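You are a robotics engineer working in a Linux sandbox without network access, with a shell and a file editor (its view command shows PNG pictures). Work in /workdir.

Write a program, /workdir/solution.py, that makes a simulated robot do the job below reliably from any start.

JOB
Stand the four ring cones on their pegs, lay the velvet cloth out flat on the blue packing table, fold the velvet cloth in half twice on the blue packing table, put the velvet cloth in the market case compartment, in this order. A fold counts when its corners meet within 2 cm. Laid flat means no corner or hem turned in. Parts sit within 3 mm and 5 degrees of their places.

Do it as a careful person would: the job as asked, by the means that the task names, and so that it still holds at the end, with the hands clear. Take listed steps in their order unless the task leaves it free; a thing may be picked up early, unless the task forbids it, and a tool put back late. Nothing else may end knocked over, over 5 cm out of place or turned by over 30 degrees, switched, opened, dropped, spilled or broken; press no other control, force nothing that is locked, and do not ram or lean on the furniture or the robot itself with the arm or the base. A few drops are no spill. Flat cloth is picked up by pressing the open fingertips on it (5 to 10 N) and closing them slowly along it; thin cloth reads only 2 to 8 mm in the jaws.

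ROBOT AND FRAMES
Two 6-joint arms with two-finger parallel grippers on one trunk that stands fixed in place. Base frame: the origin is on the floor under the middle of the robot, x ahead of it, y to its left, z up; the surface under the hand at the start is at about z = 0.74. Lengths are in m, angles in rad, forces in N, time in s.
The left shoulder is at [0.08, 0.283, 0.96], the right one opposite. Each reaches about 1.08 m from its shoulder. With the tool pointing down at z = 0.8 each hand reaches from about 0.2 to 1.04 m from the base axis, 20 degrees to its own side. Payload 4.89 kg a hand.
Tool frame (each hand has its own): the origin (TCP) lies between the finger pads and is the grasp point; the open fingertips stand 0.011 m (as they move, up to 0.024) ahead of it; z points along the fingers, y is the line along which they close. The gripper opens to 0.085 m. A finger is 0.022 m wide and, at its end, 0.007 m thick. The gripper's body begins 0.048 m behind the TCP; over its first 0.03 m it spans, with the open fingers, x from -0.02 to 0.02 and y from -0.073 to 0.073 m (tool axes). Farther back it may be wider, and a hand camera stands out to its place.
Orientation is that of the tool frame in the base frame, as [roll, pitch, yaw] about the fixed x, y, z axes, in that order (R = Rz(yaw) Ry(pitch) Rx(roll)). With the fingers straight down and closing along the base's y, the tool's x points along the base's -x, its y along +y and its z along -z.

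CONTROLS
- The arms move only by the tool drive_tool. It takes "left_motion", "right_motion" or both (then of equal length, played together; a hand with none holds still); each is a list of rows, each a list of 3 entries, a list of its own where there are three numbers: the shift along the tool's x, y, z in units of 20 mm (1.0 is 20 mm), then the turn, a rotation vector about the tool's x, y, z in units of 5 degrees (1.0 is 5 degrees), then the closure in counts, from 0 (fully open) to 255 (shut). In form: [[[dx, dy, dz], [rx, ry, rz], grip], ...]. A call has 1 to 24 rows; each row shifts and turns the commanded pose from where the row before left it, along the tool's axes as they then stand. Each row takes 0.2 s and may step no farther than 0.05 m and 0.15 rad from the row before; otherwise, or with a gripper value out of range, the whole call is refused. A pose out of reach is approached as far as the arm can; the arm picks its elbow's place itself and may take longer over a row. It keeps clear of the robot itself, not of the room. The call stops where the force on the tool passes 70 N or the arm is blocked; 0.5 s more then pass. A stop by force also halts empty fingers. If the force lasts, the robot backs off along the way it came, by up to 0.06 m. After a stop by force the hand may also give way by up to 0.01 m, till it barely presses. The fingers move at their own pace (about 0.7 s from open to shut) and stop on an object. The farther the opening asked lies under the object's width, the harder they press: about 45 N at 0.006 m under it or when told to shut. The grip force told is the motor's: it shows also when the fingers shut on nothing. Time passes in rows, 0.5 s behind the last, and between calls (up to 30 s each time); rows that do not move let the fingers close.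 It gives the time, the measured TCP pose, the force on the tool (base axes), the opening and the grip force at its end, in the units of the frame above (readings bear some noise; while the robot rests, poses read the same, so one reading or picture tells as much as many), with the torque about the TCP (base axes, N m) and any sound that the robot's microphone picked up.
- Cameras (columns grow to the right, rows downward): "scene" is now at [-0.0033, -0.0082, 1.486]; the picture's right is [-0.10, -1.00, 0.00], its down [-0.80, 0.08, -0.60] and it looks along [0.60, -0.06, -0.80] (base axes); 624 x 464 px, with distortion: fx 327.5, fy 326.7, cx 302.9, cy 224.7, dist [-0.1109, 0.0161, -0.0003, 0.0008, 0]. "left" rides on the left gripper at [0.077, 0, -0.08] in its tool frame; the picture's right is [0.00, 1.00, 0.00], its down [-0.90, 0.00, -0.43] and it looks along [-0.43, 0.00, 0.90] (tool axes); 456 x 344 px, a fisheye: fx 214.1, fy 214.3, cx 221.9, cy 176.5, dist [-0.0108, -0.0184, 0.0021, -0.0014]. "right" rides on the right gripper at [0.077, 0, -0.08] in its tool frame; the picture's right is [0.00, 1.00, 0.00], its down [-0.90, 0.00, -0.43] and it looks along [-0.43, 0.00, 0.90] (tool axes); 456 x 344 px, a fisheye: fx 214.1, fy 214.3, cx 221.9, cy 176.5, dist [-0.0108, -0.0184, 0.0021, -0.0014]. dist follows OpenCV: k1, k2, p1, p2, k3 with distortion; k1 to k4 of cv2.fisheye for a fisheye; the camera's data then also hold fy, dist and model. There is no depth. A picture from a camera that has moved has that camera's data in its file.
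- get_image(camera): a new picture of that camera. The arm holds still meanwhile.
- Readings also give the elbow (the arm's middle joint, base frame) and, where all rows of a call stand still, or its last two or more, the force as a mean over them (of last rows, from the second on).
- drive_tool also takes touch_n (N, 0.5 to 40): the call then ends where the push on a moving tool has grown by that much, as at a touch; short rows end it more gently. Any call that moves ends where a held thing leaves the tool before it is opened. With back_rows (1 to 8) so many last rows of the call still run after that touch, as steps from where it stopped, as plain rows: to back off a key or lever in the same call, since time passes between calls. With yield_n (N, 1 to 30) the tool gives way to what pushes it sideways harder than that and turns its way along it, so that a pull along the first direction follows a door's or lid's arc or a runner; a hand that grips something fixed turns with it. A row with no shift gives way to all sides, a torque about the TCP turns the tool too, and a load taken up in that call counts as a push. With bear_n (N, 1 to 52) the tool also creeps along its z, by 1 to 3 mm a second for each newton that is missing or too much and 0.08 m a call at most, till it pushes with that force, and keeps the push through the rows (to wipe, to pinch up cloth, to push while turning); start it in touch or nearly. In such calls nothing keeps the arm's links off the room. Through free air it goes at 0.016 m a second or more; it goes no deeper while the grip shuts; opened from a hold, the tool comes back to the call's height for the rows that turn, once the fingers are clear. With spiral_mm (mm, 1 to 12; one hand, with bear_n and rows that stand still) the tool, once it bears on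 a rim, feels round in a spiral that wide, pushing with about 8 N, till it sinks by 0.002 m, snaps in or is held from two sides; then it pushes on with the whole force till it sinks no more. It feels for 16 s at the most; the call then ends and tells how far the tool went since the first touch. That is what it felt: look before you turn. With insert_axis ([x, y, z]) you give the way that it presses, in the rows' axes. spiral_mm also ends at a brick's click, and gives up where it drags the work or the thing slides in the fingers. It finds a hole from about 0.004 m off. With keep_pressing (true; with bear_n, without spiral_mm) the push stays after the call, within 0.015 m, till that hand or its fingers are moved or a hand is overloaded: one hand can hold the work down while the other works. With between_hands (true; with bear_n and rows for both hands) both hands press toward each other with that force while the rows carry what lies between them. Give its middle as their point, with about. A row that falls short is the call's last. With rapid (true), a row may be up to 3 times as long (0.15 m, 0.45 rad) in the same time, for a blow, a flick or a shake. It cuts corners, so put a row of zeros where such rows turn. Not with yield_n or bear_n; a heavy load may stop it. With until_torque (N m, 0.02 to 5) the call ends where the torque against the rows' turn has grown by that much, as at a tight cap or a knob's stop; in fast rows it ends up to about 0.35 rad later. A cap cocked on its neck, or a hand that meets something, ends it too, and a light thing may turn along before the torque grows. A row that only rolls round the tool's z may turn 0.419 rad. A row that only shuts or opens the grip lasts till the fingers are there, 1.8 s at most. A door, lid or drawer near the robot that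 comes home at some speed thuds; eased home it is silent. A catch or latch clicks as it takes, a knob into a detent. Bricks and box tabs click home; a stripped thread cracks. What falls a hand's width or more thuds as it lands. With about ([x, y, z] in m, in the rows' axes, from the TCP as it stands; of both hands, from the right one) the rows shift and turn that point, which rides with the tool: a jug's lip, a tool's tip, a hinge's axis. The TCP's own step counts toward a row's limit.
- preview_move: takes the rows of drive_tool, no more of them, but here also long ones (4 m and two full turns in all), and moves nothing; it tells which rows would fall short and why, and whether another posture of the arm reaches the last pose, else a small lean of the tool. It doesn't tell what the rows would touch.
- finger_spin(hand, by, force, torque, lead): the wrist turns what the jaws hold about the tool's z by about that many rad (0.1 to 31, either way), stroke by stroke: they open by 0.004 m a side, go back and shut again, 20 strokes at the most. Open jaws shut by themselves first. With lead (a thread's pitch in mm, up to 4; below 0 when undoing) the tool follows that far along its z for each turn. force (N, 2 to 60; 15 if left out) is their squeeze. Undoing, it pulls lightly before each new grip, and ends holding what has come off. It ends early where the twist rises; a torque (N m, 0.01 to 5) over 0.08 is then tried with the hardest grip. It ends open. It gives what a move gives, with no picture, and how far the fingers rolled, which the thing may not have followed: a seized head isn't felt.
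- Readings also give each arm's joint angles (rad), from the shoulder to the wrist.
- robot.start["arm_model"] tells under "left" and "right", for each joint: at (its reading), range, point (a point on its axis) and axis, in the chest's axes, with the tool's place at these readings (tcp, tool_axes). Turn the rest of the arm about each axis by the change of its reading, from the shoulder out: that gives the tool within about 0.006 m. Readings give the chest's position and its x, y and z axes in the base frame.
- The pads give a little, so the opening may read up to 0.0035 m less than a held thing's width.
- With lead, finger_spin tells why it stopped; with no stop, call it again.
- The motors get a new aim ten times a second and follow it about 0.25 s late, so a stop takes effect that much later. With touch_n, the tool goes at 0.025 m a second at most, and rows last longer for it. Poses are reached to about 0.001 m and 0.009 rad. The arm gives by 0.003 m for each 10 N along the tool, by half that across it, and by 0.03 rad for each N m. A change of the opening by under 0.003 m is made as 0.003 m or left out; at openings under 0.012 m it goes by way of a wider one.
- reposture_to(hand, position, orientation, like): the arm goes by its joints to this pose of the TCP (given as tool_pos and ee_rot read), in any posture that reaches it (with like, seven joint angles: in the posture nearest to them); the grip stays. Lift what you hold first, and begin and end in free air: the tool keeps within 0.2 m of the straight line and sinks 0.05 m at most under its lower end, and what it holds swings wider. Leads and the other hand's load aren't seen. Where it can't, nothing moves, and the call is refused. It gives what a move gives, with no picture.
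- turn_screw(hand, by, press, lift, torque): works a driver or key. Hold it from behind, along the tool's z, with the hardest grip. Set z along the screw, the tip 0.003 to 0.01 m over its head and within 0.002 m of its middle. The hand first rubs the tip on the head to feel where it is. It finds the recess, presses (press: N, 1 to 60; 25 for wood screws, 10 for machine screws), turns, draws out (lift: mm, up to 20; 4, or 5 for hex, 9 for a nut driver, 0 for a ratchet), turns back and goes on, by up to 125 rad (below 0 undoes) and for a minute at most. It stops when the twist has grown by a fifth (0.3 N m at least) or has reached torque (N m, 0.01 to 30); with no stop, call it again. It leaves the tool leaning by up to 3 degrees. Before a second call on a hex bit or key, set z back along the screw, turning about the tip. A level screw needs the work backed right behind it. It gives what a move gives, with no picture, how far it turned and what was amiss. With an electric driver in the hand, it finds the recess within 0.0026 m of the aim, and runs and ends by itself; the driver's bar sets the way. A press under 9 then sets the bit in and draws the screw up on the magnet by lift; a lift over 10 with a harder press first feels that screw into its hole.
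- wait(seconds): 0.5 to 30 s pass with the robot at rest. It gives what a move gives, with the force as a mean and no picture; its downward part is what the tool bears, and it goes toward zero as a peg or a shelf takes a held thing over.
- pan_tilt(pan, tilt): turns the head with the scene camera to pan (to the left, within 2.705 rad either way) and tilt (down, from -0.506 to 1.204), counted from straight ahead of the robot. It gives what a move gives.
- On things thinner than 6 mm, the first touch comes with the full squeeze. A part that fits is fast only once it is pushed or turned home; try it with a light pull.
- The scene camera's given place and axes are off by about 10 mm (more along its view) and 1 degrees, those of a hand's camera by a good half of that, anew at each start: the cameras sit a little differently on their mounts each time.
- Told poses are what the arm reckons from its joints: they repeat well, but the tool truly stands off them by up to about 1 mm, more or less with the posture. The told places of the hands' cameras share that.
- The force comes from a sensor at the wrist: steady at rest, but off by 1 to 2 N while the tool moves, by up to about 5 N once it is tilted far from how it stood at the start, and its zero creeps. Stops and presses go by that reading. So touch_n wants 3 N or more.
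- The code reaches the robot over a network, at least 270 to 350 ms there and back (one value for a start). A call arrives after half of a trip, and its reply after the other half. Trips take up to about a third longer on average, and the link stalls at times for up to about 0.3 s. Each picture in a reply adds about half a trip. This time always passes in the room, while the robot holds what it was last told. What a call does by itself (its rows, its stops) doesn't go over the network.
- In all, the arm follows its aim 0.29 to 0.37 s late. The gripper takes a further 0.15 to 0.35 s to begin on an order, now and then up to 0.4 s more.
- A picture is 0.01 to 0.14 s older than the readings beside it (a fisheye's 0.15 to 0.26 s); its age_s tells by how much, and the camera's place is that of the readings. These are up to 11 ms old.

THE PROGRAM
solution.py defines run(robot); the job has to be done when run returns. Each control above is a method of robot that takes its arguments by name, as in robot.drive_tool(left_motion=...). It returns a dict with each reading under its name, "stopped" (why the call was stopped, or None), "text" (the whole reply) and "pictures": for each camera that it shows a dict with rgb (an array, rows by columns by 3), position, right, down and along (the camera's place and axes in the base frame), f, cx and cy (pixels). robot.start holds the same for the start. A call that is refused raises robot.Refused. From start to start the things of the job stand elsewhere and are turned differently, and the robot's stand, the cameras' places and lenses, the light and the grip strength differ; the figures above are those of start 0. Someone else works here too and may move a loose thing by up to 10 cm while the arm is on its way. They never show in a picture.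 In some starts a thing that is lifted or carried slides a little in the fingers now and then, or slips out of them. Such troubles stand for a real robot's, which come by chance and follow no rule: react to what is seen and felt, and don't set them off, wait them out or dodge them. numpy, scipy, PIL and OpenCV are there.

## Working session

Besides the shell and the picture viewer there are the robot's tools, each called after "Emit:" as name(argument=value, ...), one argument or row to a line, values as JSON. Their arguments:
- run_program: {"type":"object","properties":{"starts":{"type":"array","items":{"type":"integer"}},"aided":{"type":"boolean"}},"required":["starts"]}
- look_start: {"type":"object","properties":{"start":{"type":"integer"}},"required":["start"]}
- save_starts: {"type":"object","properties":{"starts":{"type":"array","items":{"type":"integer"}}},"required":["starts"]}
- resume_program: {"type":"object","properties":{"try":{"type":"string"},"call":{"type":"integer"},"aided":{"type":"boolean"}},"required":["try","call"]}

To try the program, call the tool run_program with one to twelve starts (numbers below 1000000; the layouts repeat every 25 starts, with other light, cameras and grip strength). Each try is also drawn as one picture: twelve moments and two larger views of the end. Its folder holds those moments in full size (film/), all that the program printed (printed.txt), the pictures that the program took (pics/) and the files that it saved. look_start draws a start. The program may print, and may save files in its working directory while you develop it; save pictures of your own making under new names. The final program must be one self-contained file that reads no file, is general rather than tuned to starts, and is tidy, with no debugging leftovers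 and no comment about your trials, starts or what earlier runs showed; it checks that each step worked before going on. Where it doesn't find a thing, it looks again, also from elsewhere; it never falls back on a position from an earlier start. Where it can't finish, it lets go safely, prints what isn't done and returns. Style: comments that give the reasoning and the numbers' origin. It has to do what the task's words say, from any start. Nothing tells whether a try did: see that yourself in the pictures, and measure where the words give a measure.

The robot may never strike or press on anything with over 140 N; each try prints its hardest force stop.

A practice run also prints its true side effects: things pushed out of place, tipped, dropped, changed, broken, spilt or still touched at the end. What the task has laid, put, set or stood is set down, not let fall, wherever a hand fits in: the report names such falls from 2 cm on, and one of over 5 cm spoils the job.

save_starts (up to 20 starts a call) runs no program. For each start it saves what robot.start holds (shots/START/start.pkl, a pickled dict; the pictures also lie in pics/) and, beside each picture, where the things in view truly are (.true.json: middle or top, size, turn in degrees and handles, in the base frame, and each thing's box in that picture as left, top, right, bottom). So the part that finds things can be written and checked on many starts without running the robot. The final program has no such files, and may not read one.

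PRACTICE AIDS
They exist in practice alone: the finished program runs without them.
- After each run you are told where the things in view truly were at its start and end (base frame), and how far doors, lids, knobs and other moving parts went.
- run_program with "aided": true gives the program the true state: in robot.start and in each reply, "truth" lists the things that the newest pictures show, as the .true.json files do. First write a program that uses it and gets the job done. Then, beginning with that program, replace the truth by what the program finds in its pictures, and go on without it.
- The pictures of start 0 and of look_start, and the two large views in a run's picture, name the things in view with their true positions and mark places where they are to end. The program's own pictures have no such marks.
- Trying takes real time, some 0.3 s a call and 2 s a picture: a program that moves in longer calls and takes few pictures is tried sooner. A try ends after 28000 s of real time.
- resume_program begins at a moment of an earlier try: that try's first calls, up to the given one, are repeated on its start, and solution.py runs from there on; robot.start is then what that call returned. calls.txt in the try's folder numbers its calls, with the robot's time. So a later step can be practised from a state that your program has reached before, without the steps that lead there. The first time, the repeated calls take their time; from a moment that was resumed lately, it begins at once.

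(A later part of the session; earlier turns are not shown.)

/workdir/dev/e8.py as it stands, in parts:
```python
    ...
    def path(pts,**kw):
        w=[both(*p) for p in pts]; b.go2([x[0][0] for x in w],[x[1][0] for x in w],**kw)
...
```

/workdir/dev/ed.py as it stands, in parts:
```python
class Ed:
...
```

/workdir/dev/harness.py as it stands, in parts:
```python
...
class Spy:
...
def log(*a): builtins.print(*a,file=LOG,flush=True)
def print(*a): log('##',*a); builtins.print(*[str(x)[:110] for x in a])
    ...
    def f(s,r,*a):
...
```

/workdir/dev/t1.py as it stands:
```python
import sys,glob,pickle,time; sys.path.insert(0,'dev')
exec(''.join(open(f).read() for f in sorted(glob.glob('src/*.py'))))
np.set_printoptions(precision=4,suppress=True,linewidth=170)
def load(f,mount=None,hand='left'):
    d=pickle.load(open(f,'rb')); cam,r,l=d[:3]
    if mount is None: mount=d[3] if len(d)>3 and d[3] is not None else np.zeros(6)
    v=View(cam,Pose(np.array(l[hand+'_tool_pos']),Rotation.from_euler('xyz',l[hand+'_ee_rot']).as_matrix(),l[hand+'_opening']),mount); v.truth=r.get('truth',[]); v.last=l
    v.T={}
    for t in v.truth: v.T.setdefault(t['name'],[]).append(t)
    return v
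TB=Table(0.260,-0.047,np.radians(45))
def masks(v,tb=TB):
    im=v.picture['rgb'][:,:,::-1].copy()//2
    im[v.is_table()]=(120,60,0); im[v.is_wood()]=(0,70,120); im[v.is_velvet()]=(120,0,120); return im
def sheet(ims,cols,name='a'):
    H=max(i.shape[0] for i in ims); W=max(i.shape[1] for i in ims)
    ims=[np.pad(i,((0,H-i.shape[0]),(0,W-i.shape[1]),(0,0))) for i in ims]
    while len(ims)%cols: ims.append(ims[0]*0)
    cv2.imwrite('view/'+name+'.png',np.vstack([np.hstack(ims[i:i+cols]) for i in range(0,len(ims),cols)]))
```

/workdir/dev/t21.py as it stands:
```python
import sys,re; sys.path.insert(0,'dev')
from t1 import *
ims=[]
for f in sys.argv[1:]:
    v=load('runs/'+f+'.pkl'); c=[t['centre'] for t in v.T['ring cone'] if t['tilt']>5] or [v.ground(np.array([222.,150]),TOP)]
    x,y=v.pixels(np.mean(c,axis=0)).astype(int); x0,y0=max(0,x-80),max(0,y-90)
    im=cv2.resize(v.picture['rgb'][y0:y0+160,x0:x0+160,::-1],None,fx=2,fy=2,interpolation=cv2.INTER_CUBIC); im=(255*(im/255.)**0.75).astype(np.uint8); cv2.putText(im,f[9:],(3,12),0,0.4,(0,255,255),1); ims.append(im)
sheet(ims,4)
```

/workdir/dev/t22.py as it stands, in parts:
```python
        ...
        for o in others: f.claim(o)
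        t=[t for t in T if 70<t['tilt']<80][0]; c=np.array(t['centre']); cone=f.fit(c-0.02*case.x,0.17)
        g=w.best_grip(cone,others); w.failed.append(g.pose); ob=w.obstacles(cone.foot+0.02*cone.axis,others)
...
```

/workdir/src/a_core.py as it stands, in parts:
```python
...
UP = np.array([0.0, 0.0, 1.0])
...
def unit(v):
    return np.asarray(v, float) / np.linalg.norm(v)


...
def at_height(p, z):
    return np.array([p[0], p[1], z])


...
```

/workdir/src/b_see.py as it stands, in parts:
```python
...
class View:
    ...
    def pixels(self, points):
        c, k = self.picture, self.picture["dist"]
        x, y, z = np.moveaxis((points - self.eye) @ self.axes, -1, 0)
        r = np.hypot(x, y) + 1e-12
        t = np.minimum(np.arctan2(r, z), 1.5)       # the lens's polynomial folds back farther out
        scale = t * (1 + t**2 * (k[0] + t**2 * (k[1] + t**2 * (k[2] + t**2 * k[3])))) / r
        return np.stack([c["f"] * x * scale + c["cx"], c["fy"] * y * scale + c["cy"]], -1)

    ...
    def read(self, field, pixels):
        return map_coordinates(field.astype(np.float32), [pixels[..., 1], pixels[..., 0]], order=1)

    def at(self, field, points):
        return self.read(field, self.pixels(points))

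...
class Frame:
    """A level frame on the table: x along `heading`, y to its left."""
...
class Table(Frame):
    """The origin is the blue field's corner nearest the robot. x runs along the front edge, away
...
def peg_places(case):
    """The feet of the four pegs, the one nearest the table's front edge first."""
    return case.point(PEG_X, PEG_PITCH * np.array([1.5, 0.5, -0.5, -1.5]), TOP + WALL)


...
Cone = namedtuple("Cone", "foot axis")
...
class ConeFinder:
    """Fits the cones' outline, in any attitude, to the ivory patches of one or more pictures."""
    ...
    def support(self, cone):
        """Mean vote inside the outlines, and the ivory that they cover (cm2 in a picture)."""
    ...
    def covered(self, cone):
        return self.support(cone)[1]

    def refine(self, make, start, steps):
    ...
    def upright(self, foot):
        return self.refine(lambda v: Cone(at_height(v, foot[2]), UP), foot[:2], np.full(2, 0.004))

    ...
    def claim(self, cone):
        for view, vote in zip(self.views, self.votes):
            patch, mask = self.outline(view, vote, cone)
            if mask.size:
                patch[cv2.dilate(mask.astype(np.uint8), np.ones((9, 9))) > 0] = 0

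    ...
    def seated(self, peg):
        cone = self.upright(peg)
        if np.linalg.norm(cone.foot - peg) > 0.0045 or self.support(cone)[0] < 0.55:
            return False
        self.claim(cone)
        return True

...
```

View /workdir/view/a.png

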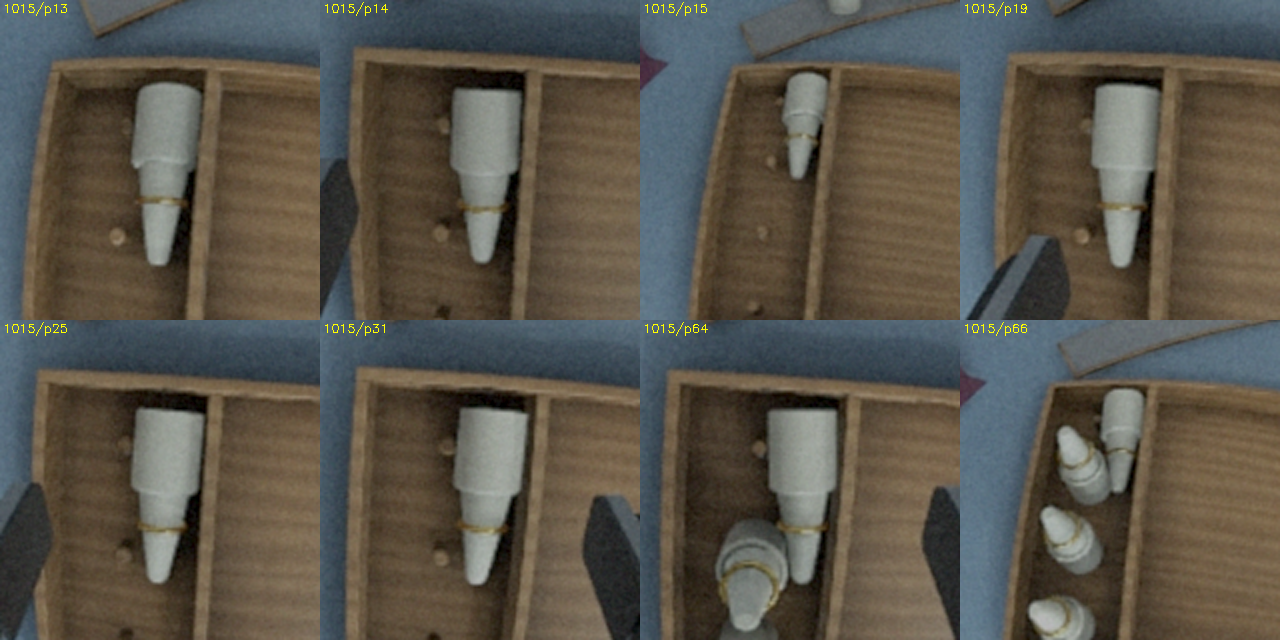

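```bash
cd /workdir; sed -e 's/70<t\[.tilt.\]<80/70<t["tilt"]<100/; s/c-0.02\*case.x/c-0.02*case.y/' dev/t22.py > dev/t23.py; sed -i 's/k=\[k for k in L\[i+1:i+14\] if .touch_n. in k\]\[0\]/k=([k for k in L[i+1:i+14] if "touch_n" in k] or [L[i+1]])[0]/' dev/t23.py; python3 dev/t23.py 067_start1015 10 70; sed -n 97,106p runs/067_start1015/log.txt | grep call | cut -c1-200; sed -n 128,139p runs/067_start1015/log.txt | grep call | cut -c1-200
```

```text
14 foot [ 79 -96  21] [-0.02  1.    0.  ] across 0.024 w 0.033 goal [ 87 -32  36] stop [ 89 -22  51] z [-0.13 -0.59 -0.8 ] y [ 0.98  0.02 -0.17] room [np.float64(-3.5), np.float64(-3.5), np.float64(0.6), np.float64(8.3), np.float64(20.3)] [-3.9, -0.1, -1.9]
20 foot [ 79 -96  21] [-0.03  1.    0.  ] across 0.024 w 0.033 goal [ 87 -49  35] stop [ 89 -50  49] z [-0.17 -0.01 -0.98] y [-0.98 -0.03  0.17] room [np.float64(-3.1), np.float64(-3.1), np.float64(4.1), np.float64(14.1), np.float64(26.9)] [-1.0, -0.5, 0.2]
26 foot [ 78 -96  21] [0.03 1.   0.  ] across 0.0166 w 0.025 goal [ 78 -18  37] stop [74 -1 60] z [ 0.13 -0.59 -0.8 ] y [ 0.98 -0.02  0.17] room [np.float64(-5.8), np.float64(-5.8), np.float64(-5.5), np.float64(0.9), np.float64(12.2)] [-2.1, 0.9, -0.8]
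32 foot [ 79 -97  21] [0.01 1.   0.  ] across 0.024 w 0.033 goal [ 88 -62  36] stop [ 80 -32 210] z [-0.13  0.59 -0.8 ] y [ 0.98 -0.01 -0.17] room [np.float64(-1.9), np.float64(-1.9), np.float64(0.6), np.float64(8.6), np.float64(20.5)] [0.6, -1.1, 0.4]
38 foot [ 78 -96  21] [0.02 1.   0.  ] across 0.0166 w 0.026 goal [ 80 -35  40] stop [ 74 -35  57] z [ 0.34 -0.01 -0.94] y [-0.94  0.02 -0.34] room [np.float64(-2.7), np.float64(-2.7), np.float64(-2.7), np.float64(6.1), np.float64(21.0)] [0.7, 1.8, 1.6]
59 foot [ 81 -97  21] [-0.08  1.    0.  ] across 0.03 w 0.039 goal [ 86 -73  40] stop [ 88 -77  51] z [-0. -0. -1.] y [-1.   -0.08 -0.  ] room [np.float64(-6.1), np.float64(-4.7), np.float64(5.3), np.float64(15.3), np.float64(25.3)] [-0.8, -0.7, 1.9]
65 foot [ 81 -97  21] [-0.09  1.    0.  ] across 0.03 w 0.046 goal [ 75 -65  39] stop [ 91 -83 146] z [ 0.19 -0.39 -0.9 ] y [-0.98 -0.09 -0.17] room [np.float64(-11.8), np.float64(-7.9), np.float64(-4.0), np.float64(-4.0), np.float64(2.1)] [0.2, -1.5, 2.1]
call 63 t 127.4 {} ([0.7245, 0.1575, 0.8543], 0.0335, 0.0, [-1.0, -0.7, -0.2]) 
call 64 t 128.6 {} ([0.7225, 0.1565, 0.8427], 0.0335, 0.0, [-1.7, -0.9, 0.2]) 
call 65 t 132.1 {'touch_n': 6} ([0.716, 0.1487, 0.7895], 0.0335, 0.3, [-1.0, -0.5, 0.2]) stopped in row 7 (left hand): the force on the tool changed by as much as was asked; the commanded pose now lie
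call 66 t 133.9 {} ([0.724, 0.1573, 0.8533], 0.0335, 0.1, [-1.0, -0.6, -0.2]) 
call 82 t 166.5 {} ([0.655, 0.1931, 0.9504], 0.0313, 0.0, [-2.2, 1.3, -1.9]) 
call 83 t 168.7 {} ([0.6476, 0.1926, 0.8408], 0.0252, 0.2, [-2.5, 1.8, -0.9]) 
call 84 t 169.9 {} ([0.6529, 0.1884, 0.8326], 0.0252, 0.1, [-2.8, 1.4, -1.4]) 
call 85 t 172.8 {'touch_n': 6} ([0.6723, 0.1747, 0.8003], 0.0252, 0.0, [-2.1, 0.9, -0.8]) stopped in row 5 (left hand): the force on the tool changed by as much as was asked; the commanded pose now li
call 86 t 174.3 {} ([0.6465, 0.1927, 0.8399], 0.0252, 0.0, [-2.1, 1.2, -1.5]) 
```

```bash
cd /workdir; cat dev/t18.py; cat dev/t1.py | head -40; grep -n "^##" runs/067_start1018/log.txt | cut -c1-150 | grep -v "## case" ; python3 dev/t21.py 067_start1018/p{10,11,12,15,25} 067_start1021/p{39,38,37}
```

```text
# offline regression: seated(), loose(), find_board over recorded runs
import sys,re; sys.path.insert(0,'dev')
from t1 import *
cv2.setNumThreads(1)
ds=sorted(glob.glob('runs/053*')+glob.glob('runs/055*')+glob.glob('runs/060*')+glob.glob('runs/045*'))[int(sys.argv[1])::2]
for d in ds:
    L=open(d+'/log.txt').read().split('\n'); out=[]; bad=[]; errs=[]; berr=[]; lb=[]; ns=0
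    for l in L:
        m=re.match(r'## case \[([^\]]*)\] table \[([^\]]*)\].*pic (\d+)',l)
        if m: case=Frame(*map(float,m[1].split())); tb=Table(*map(float,m[2].split())); cp=int(m[3])-1
        m=re.match(r'## survey (\d).*pic (\d+)',l)
        if m and ns<8:
            ns+=1
            v=load('%s/p%02d.pkl'%(d,cp)); f=ConeFinder([v],tb); filled=[]
            for peg in peg_places(case):
                true=any(np.linalg.norm(np.array(q['centre'])-peg-0.04*UP)<0.006 for q in v.T.get('ring cone',[]))
                cone=f.upright(peg); e=np.linalg.norm(cone.foot-peg)*1000; s=f.support(cone)[0]
                got=f.seated(peg)
                if true: out.append((e,s)); filled.append(Cone(peg,UP))
                if got!=true: bad.append((cp,true,round(e,1),round(s,2)))
            n=int(m[2])-1
            if n>cp and len(filled)<4:
                vs=[load('%s/p%02d.pkl'%(d,k)) for k in (n-1,n)]; f=ConeFinder(vs,tb)
                for c in filled: f.claim(c)
                cs=f.loose(4-len(filled)); T=vs[0].T.get('ring cone',[])+vs[1].T.get('ring cone',[])
                if len(cs)!=4-len(filled): lb.append((n,'n',len(cs),4-len(filled)))
                for c in cs:
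                    mid=c.foot+0.04*c.axis; q=min(T,key=lambda x:np.linalg.norm(mid-x['centre'])); e=np.linalg.norm(mid-q['centre'])*1000; t=np.degrees(np.arccos(c.axis[2]))
                    if e>5 or abs(t-q['tilt'])>15: lb.append((n,round(e),round(t),q['tilt']))
                    else: errs.append(e)
        m=re.match(r'## board.*pic (\d+)',l)
        if m:
            v=load('%s/p%02d.pkl'%(d,int(m[1]))); b=find_board(v,tb); t=v.T.get('grey cone board')
            berr.append(None if b is None or not t else (round(np.linalg.norm(b.origin[:2]-t[0]['centre'][:2])*1000),round(np.degrees(wrap(2*(b.heading-np.radians(t[0]['yaw'])))/2))))
    out=np.array(out or [[0,0]])
    print(d[5:],'seat %.1f %.2f'%(out[:,0].max(),out[:,1].min()),bad[:3] or '','loose %.1f'%max(errs or [0]),lb[:5] or '','board',berr,flush=True)
import sys,glob,pickle,time; sys.path.insert(0,'dev')
exec(''.join(open(f).read() for f in sorted(glob.glob('src/*.py'))))
np.set_printoptions(precision=4,suppress=True,linewidth=170)
def load(f,mount=None,hand='left'):
    d=pickle.load(open(f,'rb')); cam,r,l=d[:3]
    if mount is None: mount=d[3] if len(d)>3 and d[3] is not None else np.zeros(6)
    v=View(cam,Pose(np.array(l[hand+'_tool_pos']),Rotation.from_euler('xyz',l[hand+'_ee_rot']).as_matrix(),l[hand+'_opening']),mount); v.truth=r.get('truth',[]); v.last=l
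    v.T={}
    for t in v.truth: v.T.setdefault(t['name'],[]).append(t)
    return v
TB=Table(0.260,-0.047,np.radians(45))
def masks(v,tb=TB):
    im=v.picture['rgb'][:,:,::-1].copy()//2
    im[v.is_table()]=(120,60,0); im[v.is_wood()]=(0,70,120); im[v.is_velvet()]=(120,0,120); return im
def sheet(ims,cols,name='a'):
    H=max(i.shape[0] for i in ims); W=max(i.shape[1] for i in ims)
    ims=[np.pad(i,((0,H-i.shape[0]),(0,W-i.shape[1]),(0,0))) for i in ims]
    while len(ims)%cols: ims.append(ims[0]*0)
    cv2.imwrite('view/'+name+'.png',np.vstack([np.hstack(ims[i:i+cols]) for i in range(0,len(ims),cols)]))
23:## survey 0 [([-1.3, 0.4, 0.0], 0, 0), ([-2.0, 0.9, 0.0], 0, 0), ([-3.4, 1.3, 0.0], 0, 0), ([-2.9, 2.1, 0.0], 0, 0)] pic 8
34:## take 0.03 w 0.046 o 0.03 lean 4 z 0.043 call 24
43:## DROP [0.098  0.0782] 0.081 call 29
44:## cones, trying again: something slipped from the fingers
59:## survey 1 [([-1.2, 0.7, 0.0], 0, 0), ([-2.0, 1.4, 0.0], 0, 0), ([-2.8, 2.1, 0.0], 0, 0)] pic 13
72:## take 0.03 w 0.046 o 0.03 lean 0 z 0.042 call 45
87:## seat True [ 1.5 -2.  -0.5] call 53
102:## survey 2 [([-2.3, 1.1, 0.0], 0, 0), ([-1.1, 0.3, 0.0], 0, 0)] pic 18
115:## take 0.03 w 0.046 o 0.03 lean 0 z 0.042 call 69
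130:## seat True [ 1.3 -2.3 -0.2] call 77
145:## survey 3 [([-1.3, 0.7, 0.0], 0, 0)] pic 23
156:## take 0.03 w 0.046 o 0.0296 lean 0 z 0.042 call 92
171:## seat True [ 1.4 -1.4 -0.5] call 100
180:## survey 4 [] pic 26
181:## CONES DONE call 104 t 231.7
188:## real 327 t 236.0
```

View /workdir/view/a.png

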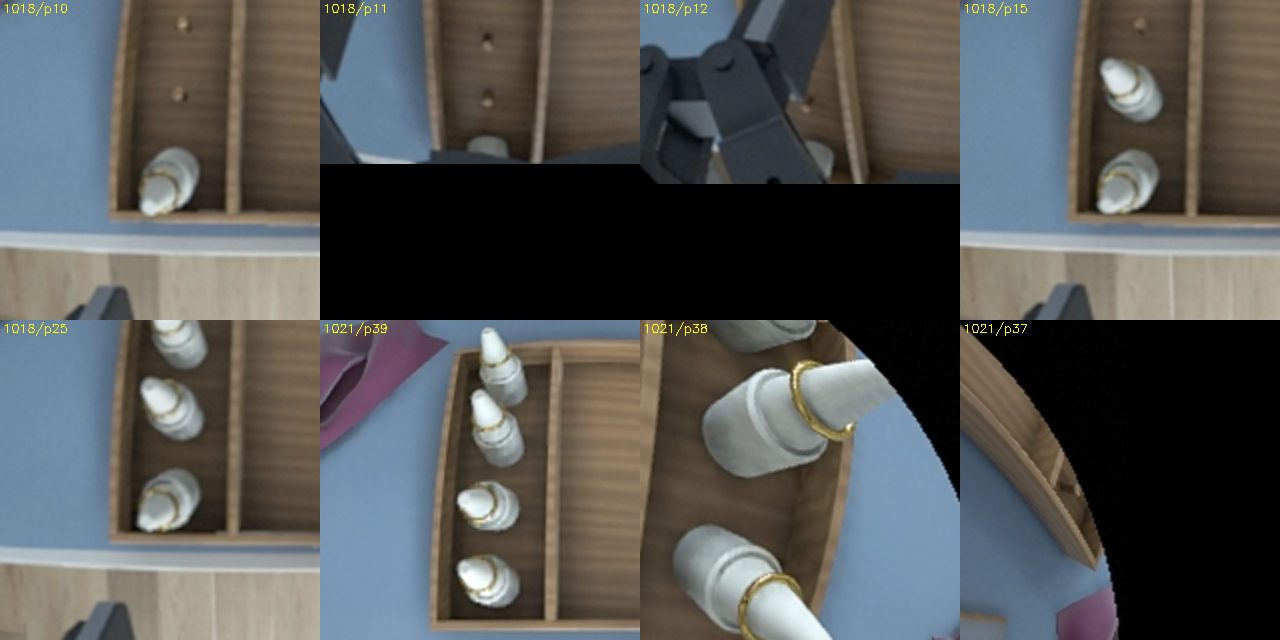

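```bash
cd /workdir; cat > dev/t24.py <<'E'
import sys,re; sys.path.insert(0,'dev')
from t1 import *
cv2.setNumThreads(1)
ds=sorted(glob.glob('runs/055*')+glob.glob('runs/060*')+glob.glob('runs/065*')+glob.glob('runs/066*')+glob.glob('runs/067*'))[int(sys.argv[1])::2]
for d in ds:
    L=open(d+'/log.txt').read().split('\n'); out=[]; bad=[]; ns=0
    for l in L:
        m=re.match(r'## case \[([^\]]*)\] table \[([^\]]*)\].*pic (\d+)',l)
        if m: case=Frame(*map(float,m[1].split())); tb=Table(*map(float,m[2].split())); cp=int(m[3])-1
        m=re.match(r'## survey (\d).*pic (\d+)',l)
        if m and int(m[1])>0 and ns<12:
            ns+=1
            v=load('%s/p%02d.pkl'%(d,cp)); f=ConeFinder([v],tb)
            for peg in peg_places(case):
                T=v.T.get('ring cone',[])
                if not T: continue
                q=min(T,key=lambda q:np.linalg.norm(np.array(q['centre'])-peg-0.04*UP))
                true=np.linalg.norm(np.array(q['centre'])-peg-0.04*UP)<0.005
                cone=f.upright(peg); e=np.linalg.norm(cone.foot-peg)*1000; s=f.support(cone)[0]
                if e>4.5 or s<0.55:
                    if true: bad.append(('MISS',cp,round(e,1),round(s,2)))
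                    continue
                t=f.refine(lambda w:Cone(at_height(w,peg[2]),unit([w[2],w[3],1])),np.r_[cone.foot[:2],0,0],np.array([0.003,0.003,0.1,0.1]))
                r=(np.degrees(np.arccos(t.axis[2])),np.linalg.norm(t.foot+0.08*t.axis-peg-0.08*UP)*1000,f.covered(t)/f.covered(cone))
                f.claim(cone)
                if true: out.append(r)
                else: bad.append((cp,q['tilt'],np.round(r,2).tolist()))
    out=np.array(out or [[0,0,0]])
    print(d[5:],np.round(out.max(0),2),bad[:4] or '',flush=True)
E
(python3 dev/t24.py 0 > /tmp/a0 & python3 dev/t24.py 1 > /tmp/a1; wait); cat /tmp/a0 /tmp/a1 | cut -c1-200
```

```text
055_start27 [25.28 31.99  1.17] 
055_start29 [25.25 32.79  1.18] 
055_start34 [5.33 4.82 1.07] 
055_start38 [24.74 30.3   1.19] 
055_start42 [24.61 34.48  1.2 ] 
055_start48 [24.67 30.63  1.2 ] 
060_start51 [3.96 3.44 1.05] 
060_start57 [3.7  3.34 1.06] 
060_start61 [3.29 2.54 1.06] 
060_start64 [24.74 31.8   1.18] 
060_start68 [25.15 32.49  1.23] 
060_start71 [24.51 30.46  1.25] 
065_start1004 [24.6  31.18  1.21] 
065_start1037 [25.19 33.2   1.27] 
065_start1057 [1.51 0.98 1.01] 
065_start1065 [3.12 2.67 1.05] 
065_start1069 [2.82 2.78 1.04] 
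065_start1075 [25.34 33.37  1.18] 
066_start1000 [24.46 30.98  1.2 ] 
066_start1002 [24.57 31.1   1.22] 
066_start1005 [1.89 1.56 1.03] 
066_start1008 [2.62 2.42 1.05] 
066_start1013 [24.75 31.17  1.23] 
066_start1019 [3.45 3.17 1.06] 
067_start1007 [24.48 30.23  1.18] 
067_start1010 [20.24 25.06  1.26] 
067_start1012 [24.36 30.45  1.19] 
067_start1015 [5.26 3.99 1.09] [('MISS', 78, np.float64(0.9), np.float64(0.52))]
067_start1017 [24.42 30.95  1.19] 
067_start1021 [24.46 32.08  1.19] [(20, 14, [12.55, 15.67, 1.38]), (25, 14, [12.18, 14.5, 1.33]), (30, 14, [12.25, 14.89, 1.33]), (34, 14, [12.19, 14.51, 1.32])]
055_start28 [3.81 3.   1.08] 
055_start31 [24.58 30.72  1.16] 
055_start35 [3.7  3.48 1.07] 
055_start41 [24.63 32.57  1.23] 
055_start44 [3.33 3.04 1.06] 
055_start49 [3.01 2.69 1.05] 
060_start55 [3.15 3.41 1.05] 
060_start58 [3.11 2.68 1.06] 
060_start62 [2.96 3.18 1.04] 
060_start65 [3.79 3.22 1.07] 
060_start70 [2.61 2.57 1.04] 
060_start72 [24.83 33.47  1.22] 
065_start1023 [2.43 1.93 1.04] 
065_start1052 [24.91 31.75  1.19] 
065_start1061 [4.18 3.56 1.08] 
065_start1068 [2.25 1.73 1.04] 
065_start1070 [24.48 32.66  1.19] 
065_start70 [4.5  2.23 1.04] 
066_start1001 [24.51 30.99  1.23] 
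066_start1003 [3.43 3.22 1.06] 
066_start1006 [24.54 31.7   1.24] 
066_start1010 [5.29 5.15 1.09] 
066_start1016 [3.64 2.62 1.06] 
066_start1023 [24.38 30.59  1.15] 
067_start1009 [24.55 30.55  1.52] 
067_start1011 [3.93 3.44 1.05] 
067_start1014 [24.45 30.48  1.19] 
067_start1016 [3.12 3.22 1.06] 
067_start1018 [24.71 32.01  1.22] [(15, 14, [15.31, 19.54, 1.21]), (20, 14, [14.62, 18.3, 1.23]), (25, 13, [14.12, 17.43, 1.21])]
067_start1022 [4.21 3.67 1.08] 
```

```bash
cd /workdir; python3 - <<'E'
s=open('dev/t24.py').read()
a=s.index("                t=f.refine"); b=s.index("                f.claim")
s=s[:a]+"""                def tip(c,h0,h1):
                    return float(v.read(f.votes[0],(v.pixels(c.foot+np.linspace(h0,h1,8)[:,None]*UP)+0.5)*3-0.5).mean())
                r=(tip(cone,0.065,0.075),tip(cone,0.07,0.078),tip(Cone(peg,UP),0.065,0.075),-e,s)
"""+s[b:]
s=s.replace("out.max(0)","out.min(0)")
open('dev/t24.py','w').write(s)
E
(python3 dev/t24.py 0 > /tmp/a0 & python3 dev/t24.py 1 > /tmp/a1; wait); cat /tmp/a0 /tmp/a1 | cut -c1-250
```

```text
055_start27 [ 1.    1.    1.   -1.39  0.91] 
055_start29 [ 1.    0.98  1.   -1.46  0.84] 
055_start34 [ 1.    1.    1.   -1.99  0.96] 
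055_start38 [ 1.    0.98  0.96 -1.49  0.9 ] 
055_start42 [ 1.    1.    1.   -0.81  0.93] 
055_start48 [ 0.95  0.93  1.   -1.57  0.95] 
060_start51 [ 1.    1.    1.   -1.96  0.96] 
060_start57 [ 1.    1.    1.   -1.67  0.93] 
060_start61 [ 1.    1.    1.   -2.16  0.91] 
060_start64 [ 1.    1.    1.   -1.55  0.93] 
060_start68 [ 1.    1.    1.   -1.84  0.93] 
060_start71 [ 1.    1.    1.   -2.6   0.94] 
065_start1004 [ 1.    1.    1.   -3.11  0.92] 
065_start1037 [ 1.    1.    1.   -2.54  0.95] 
065_start1057 [ 1.    1.    1.   -0.9   0.77] 
065_start1065 [ 1.    1.    1.   -1.33  0.9 ] 
065_start1069 [ 0.91  0.75  0.87 -1.4   0.84] 
065_start1075 [ 1.    0.99  1.   -1.06  0.9 ] 
066_start1000 [ 1.    0.98  1.   -1.61  0.93] 
066_start1002 [ 1.    1.    1.   -1.81  0.93] 
066_start1005 [ 1.    1.    1.   -1.36  0.81] 
066_start1008 [ 1.    1.    1.   -1.09  0.92] 
066_start1013 [ 1.    1.    1.   -1.95  0.92] 
066_start1019 [ 1.    1.    1.   -1.67  0.92] 
067_start1007 [ 1.    1.    1.   -2.11  0.94] 
067_start1010 [ 1.    1.    1.   -0.94  0.92] 
067_start1012 [ 1.    1.    1.   -1.37  0.93] 
067_start1015 [-1.   -0.89 -0.99 -3.32  0.57] [('MISS', 78, np.float64(0.9), np.float64(0.52))]
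067_start1017 [ 0.94  0.87  0.99 -2.23  0.94] 
067_start1021 [ 1.    1.    1.   -1.59  0.92] [(20, 14, [-0.98, -1.0, -0.95, -2.3, 0.59]), (25, 14, [-0.94, -1.0, -0.88, -2.07, 0.61]), (30, 14, [-0.83, -1.0, -0.9, -2.37, 0.62]), (34, 14, [-0.96, -1.0, -0.93, -1.59, 0.63])]
055_start28 [ 1.    1.    1.   -1.96  0.93] 
055_start31 [ 1.    1.    1.   -1.7   0.94] 
055_start35 [ 1.    1.    1.   -2.41  0.95] 
055_start41 [ 1.    1.    1.   -2.02  0.93] 
055_start44 [ 0.96  0.83  0.97 -1.54  0.92] 
055_start49 [ 1.    1.    1.   -2.14  0.91] 
060_start55 [ 1.    1.    1.   -1.56  0.92] 
060_start58 [ 1.    1.    1.   -1.84  0.94] 
060_start62 [ 1.    1.    1.   -1.42  0.91] 
060_start65 [ 1.    1.    1.   -2.15  0.96] 
060_start70 [ 1.    1.    1.   -1.38  0.87] 
060_start72 [ 1.    1.    1.   -1.53  0.92] 
065_start1023 [ 1.    1.    1.   -1.25  0.92] 
065_start1052 [ 1.    1.    1.   -1.84  0.91] 
065_start1061 [ 1.    1.    1.   -2.78  0.94] 
065_start1068 [ 1.    1.    1.   -1.31  0.88] 
065_start1070 [ 0.99  0.92  1.   -1.46  0.89] 
065_start70 [ 1.    1.    1.   -3.43  0.73] 
066_start1001 [ 1.    1.    1.   -2.2   0.96] 
066_start1003 [ 1.    1.    1.   -2.18  0.94] 
066_start1006 [ 1.    1.    1.   -2.01  0.94] 
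066_start1010 [ 1.    1.    1.   -1.28  0.94] 
066_start1016 [ 1.    1.    1.   -1.54  0.93] 
066_start1023 [ 1.    1.    1.   -1.23  0.92] 
067_start1009 [ 1.    1.    1.   -1.49  0.95] 
067_start1011 [ 1.    0.9   1.   -1.86  0.92] 
067_start1014 [ 1.    1.    1.   -2.26  0.94] 
067_start1016 [ 1.    1.    1.   -1.83  0.93] 
067_start1018 [ 0.99  0.99  0.98 -1.88  0.96] [(15, 14, [0.0, 0.0, 0.77, -3.3, 0.92]), (20, 14, [0.36, 0.55, 0.37, -2.22, 0.91]), (25, 13, [0.25, 0.0, 0.08, -2.84, 0.92])]
067_start1022 [ 1.    0.99  1.   -2.06  0.92] 
```

```bash
cd /workdir; cat dev/ed.py; python3 - <<'E'
import sys; sys.path.insert(0,'dev')
from ed import Ed
e=Ed('b_see.py')
e("self.views, self.table, self.votes = views, table, []","self.views, self.table, self.ivory, self.votes = views, table, [], []")
e("""            # The table's edging and the wall are ivory as well, so only the blue field votes.
""","""            self.ivory.append(ivory * ~gold)
            # The table's edging and the wall are ivory as well, so only the blue field votes.
""")
e("""    def seated(self, peg):
        cone = self.upright(peg)
        if np.linalg.norm(cone.foot - peg) > 0.0045 or self.support(cone)[0] < 0.55:
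            return False
""","""    def seated(self, peg):
        \"\"\"Whether a cone sits on this peg. One that is perched on the peg's point leans by some 14
        degrees, which hardly moves its outline but takes its tip 20 mm aside.\"\"\"
        cone = self.upright(peg)
        tip = self.views[0].at(self.ivory[0], cone.foot + np.linspace(0.065, 0.075, 8)[:, None] * UP)
        if np.linalg.norm(cone.foot - peg) > 0.0045 or self.support(cone)[0] < 0.55 or tip.mean() < 0.75:
            return False
""")
E
python3 - <<'E'
s=open('/workdir/dev/t24.py').read()
s=s.replace("return float(v.read(f.votes[0],(v.pixels(c.foot+np.linspace(h0,h1,8)[:,None]*UP)+0.5)*3-0.5).mean())","return float(v.at(f.ivory[0],c.foot+np.linspace(h0,h1,8)[:,None]*UP).mean())")
open('/workdir/dev/t24.py','w').write(s)
E
(python3 dev/t24.py 0 > /tmp/a0 & python3 dev/t24.py 1 > /tmp/a1; wait); cat /tmp/a0 /tmp/a1 | cut -c1-250 | grep -v "\[ 1\.  "
```

```text
class Ed:
    def __init__(s,p): s.p='/workdir/src/'+p; s.s=open(s.p).read()
    def __call__(s,a,b):
        assert s.s.count(a)==1,(a,s.s.count(a)); s.s=s.s.replace(a,b); open(s.p,'w').write(s.s); return s
055_start48 [ 0.97  0.96  1.   -1.57  0.95] 
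065_start1069 [ 0.95  0.87  0.93 -1.4   0.84] 
067_start1015 [ 0.    0.06  0.   -3.32  0.57] [('MISS', 78, np.float64(0.9), np.float64(0.52))]
067_start1017 [ 0.97  0.94  0.99 -2.23  0.94] 
055_start44 [ 0.98  0.92  0.98 -1.54  0.92] 
067_start1018 [ 0.99  0.99  0.99 -1.88  0.96] [(15, 14, [0.0, 0.0, 0.77, -3.3, 0.92]), (20, 14, [0.54, 0.77, 0.37, -2.22, 0.91]), (25, 13, [0.25, 0.0, 0.08, -2.84, 0.92])]
```

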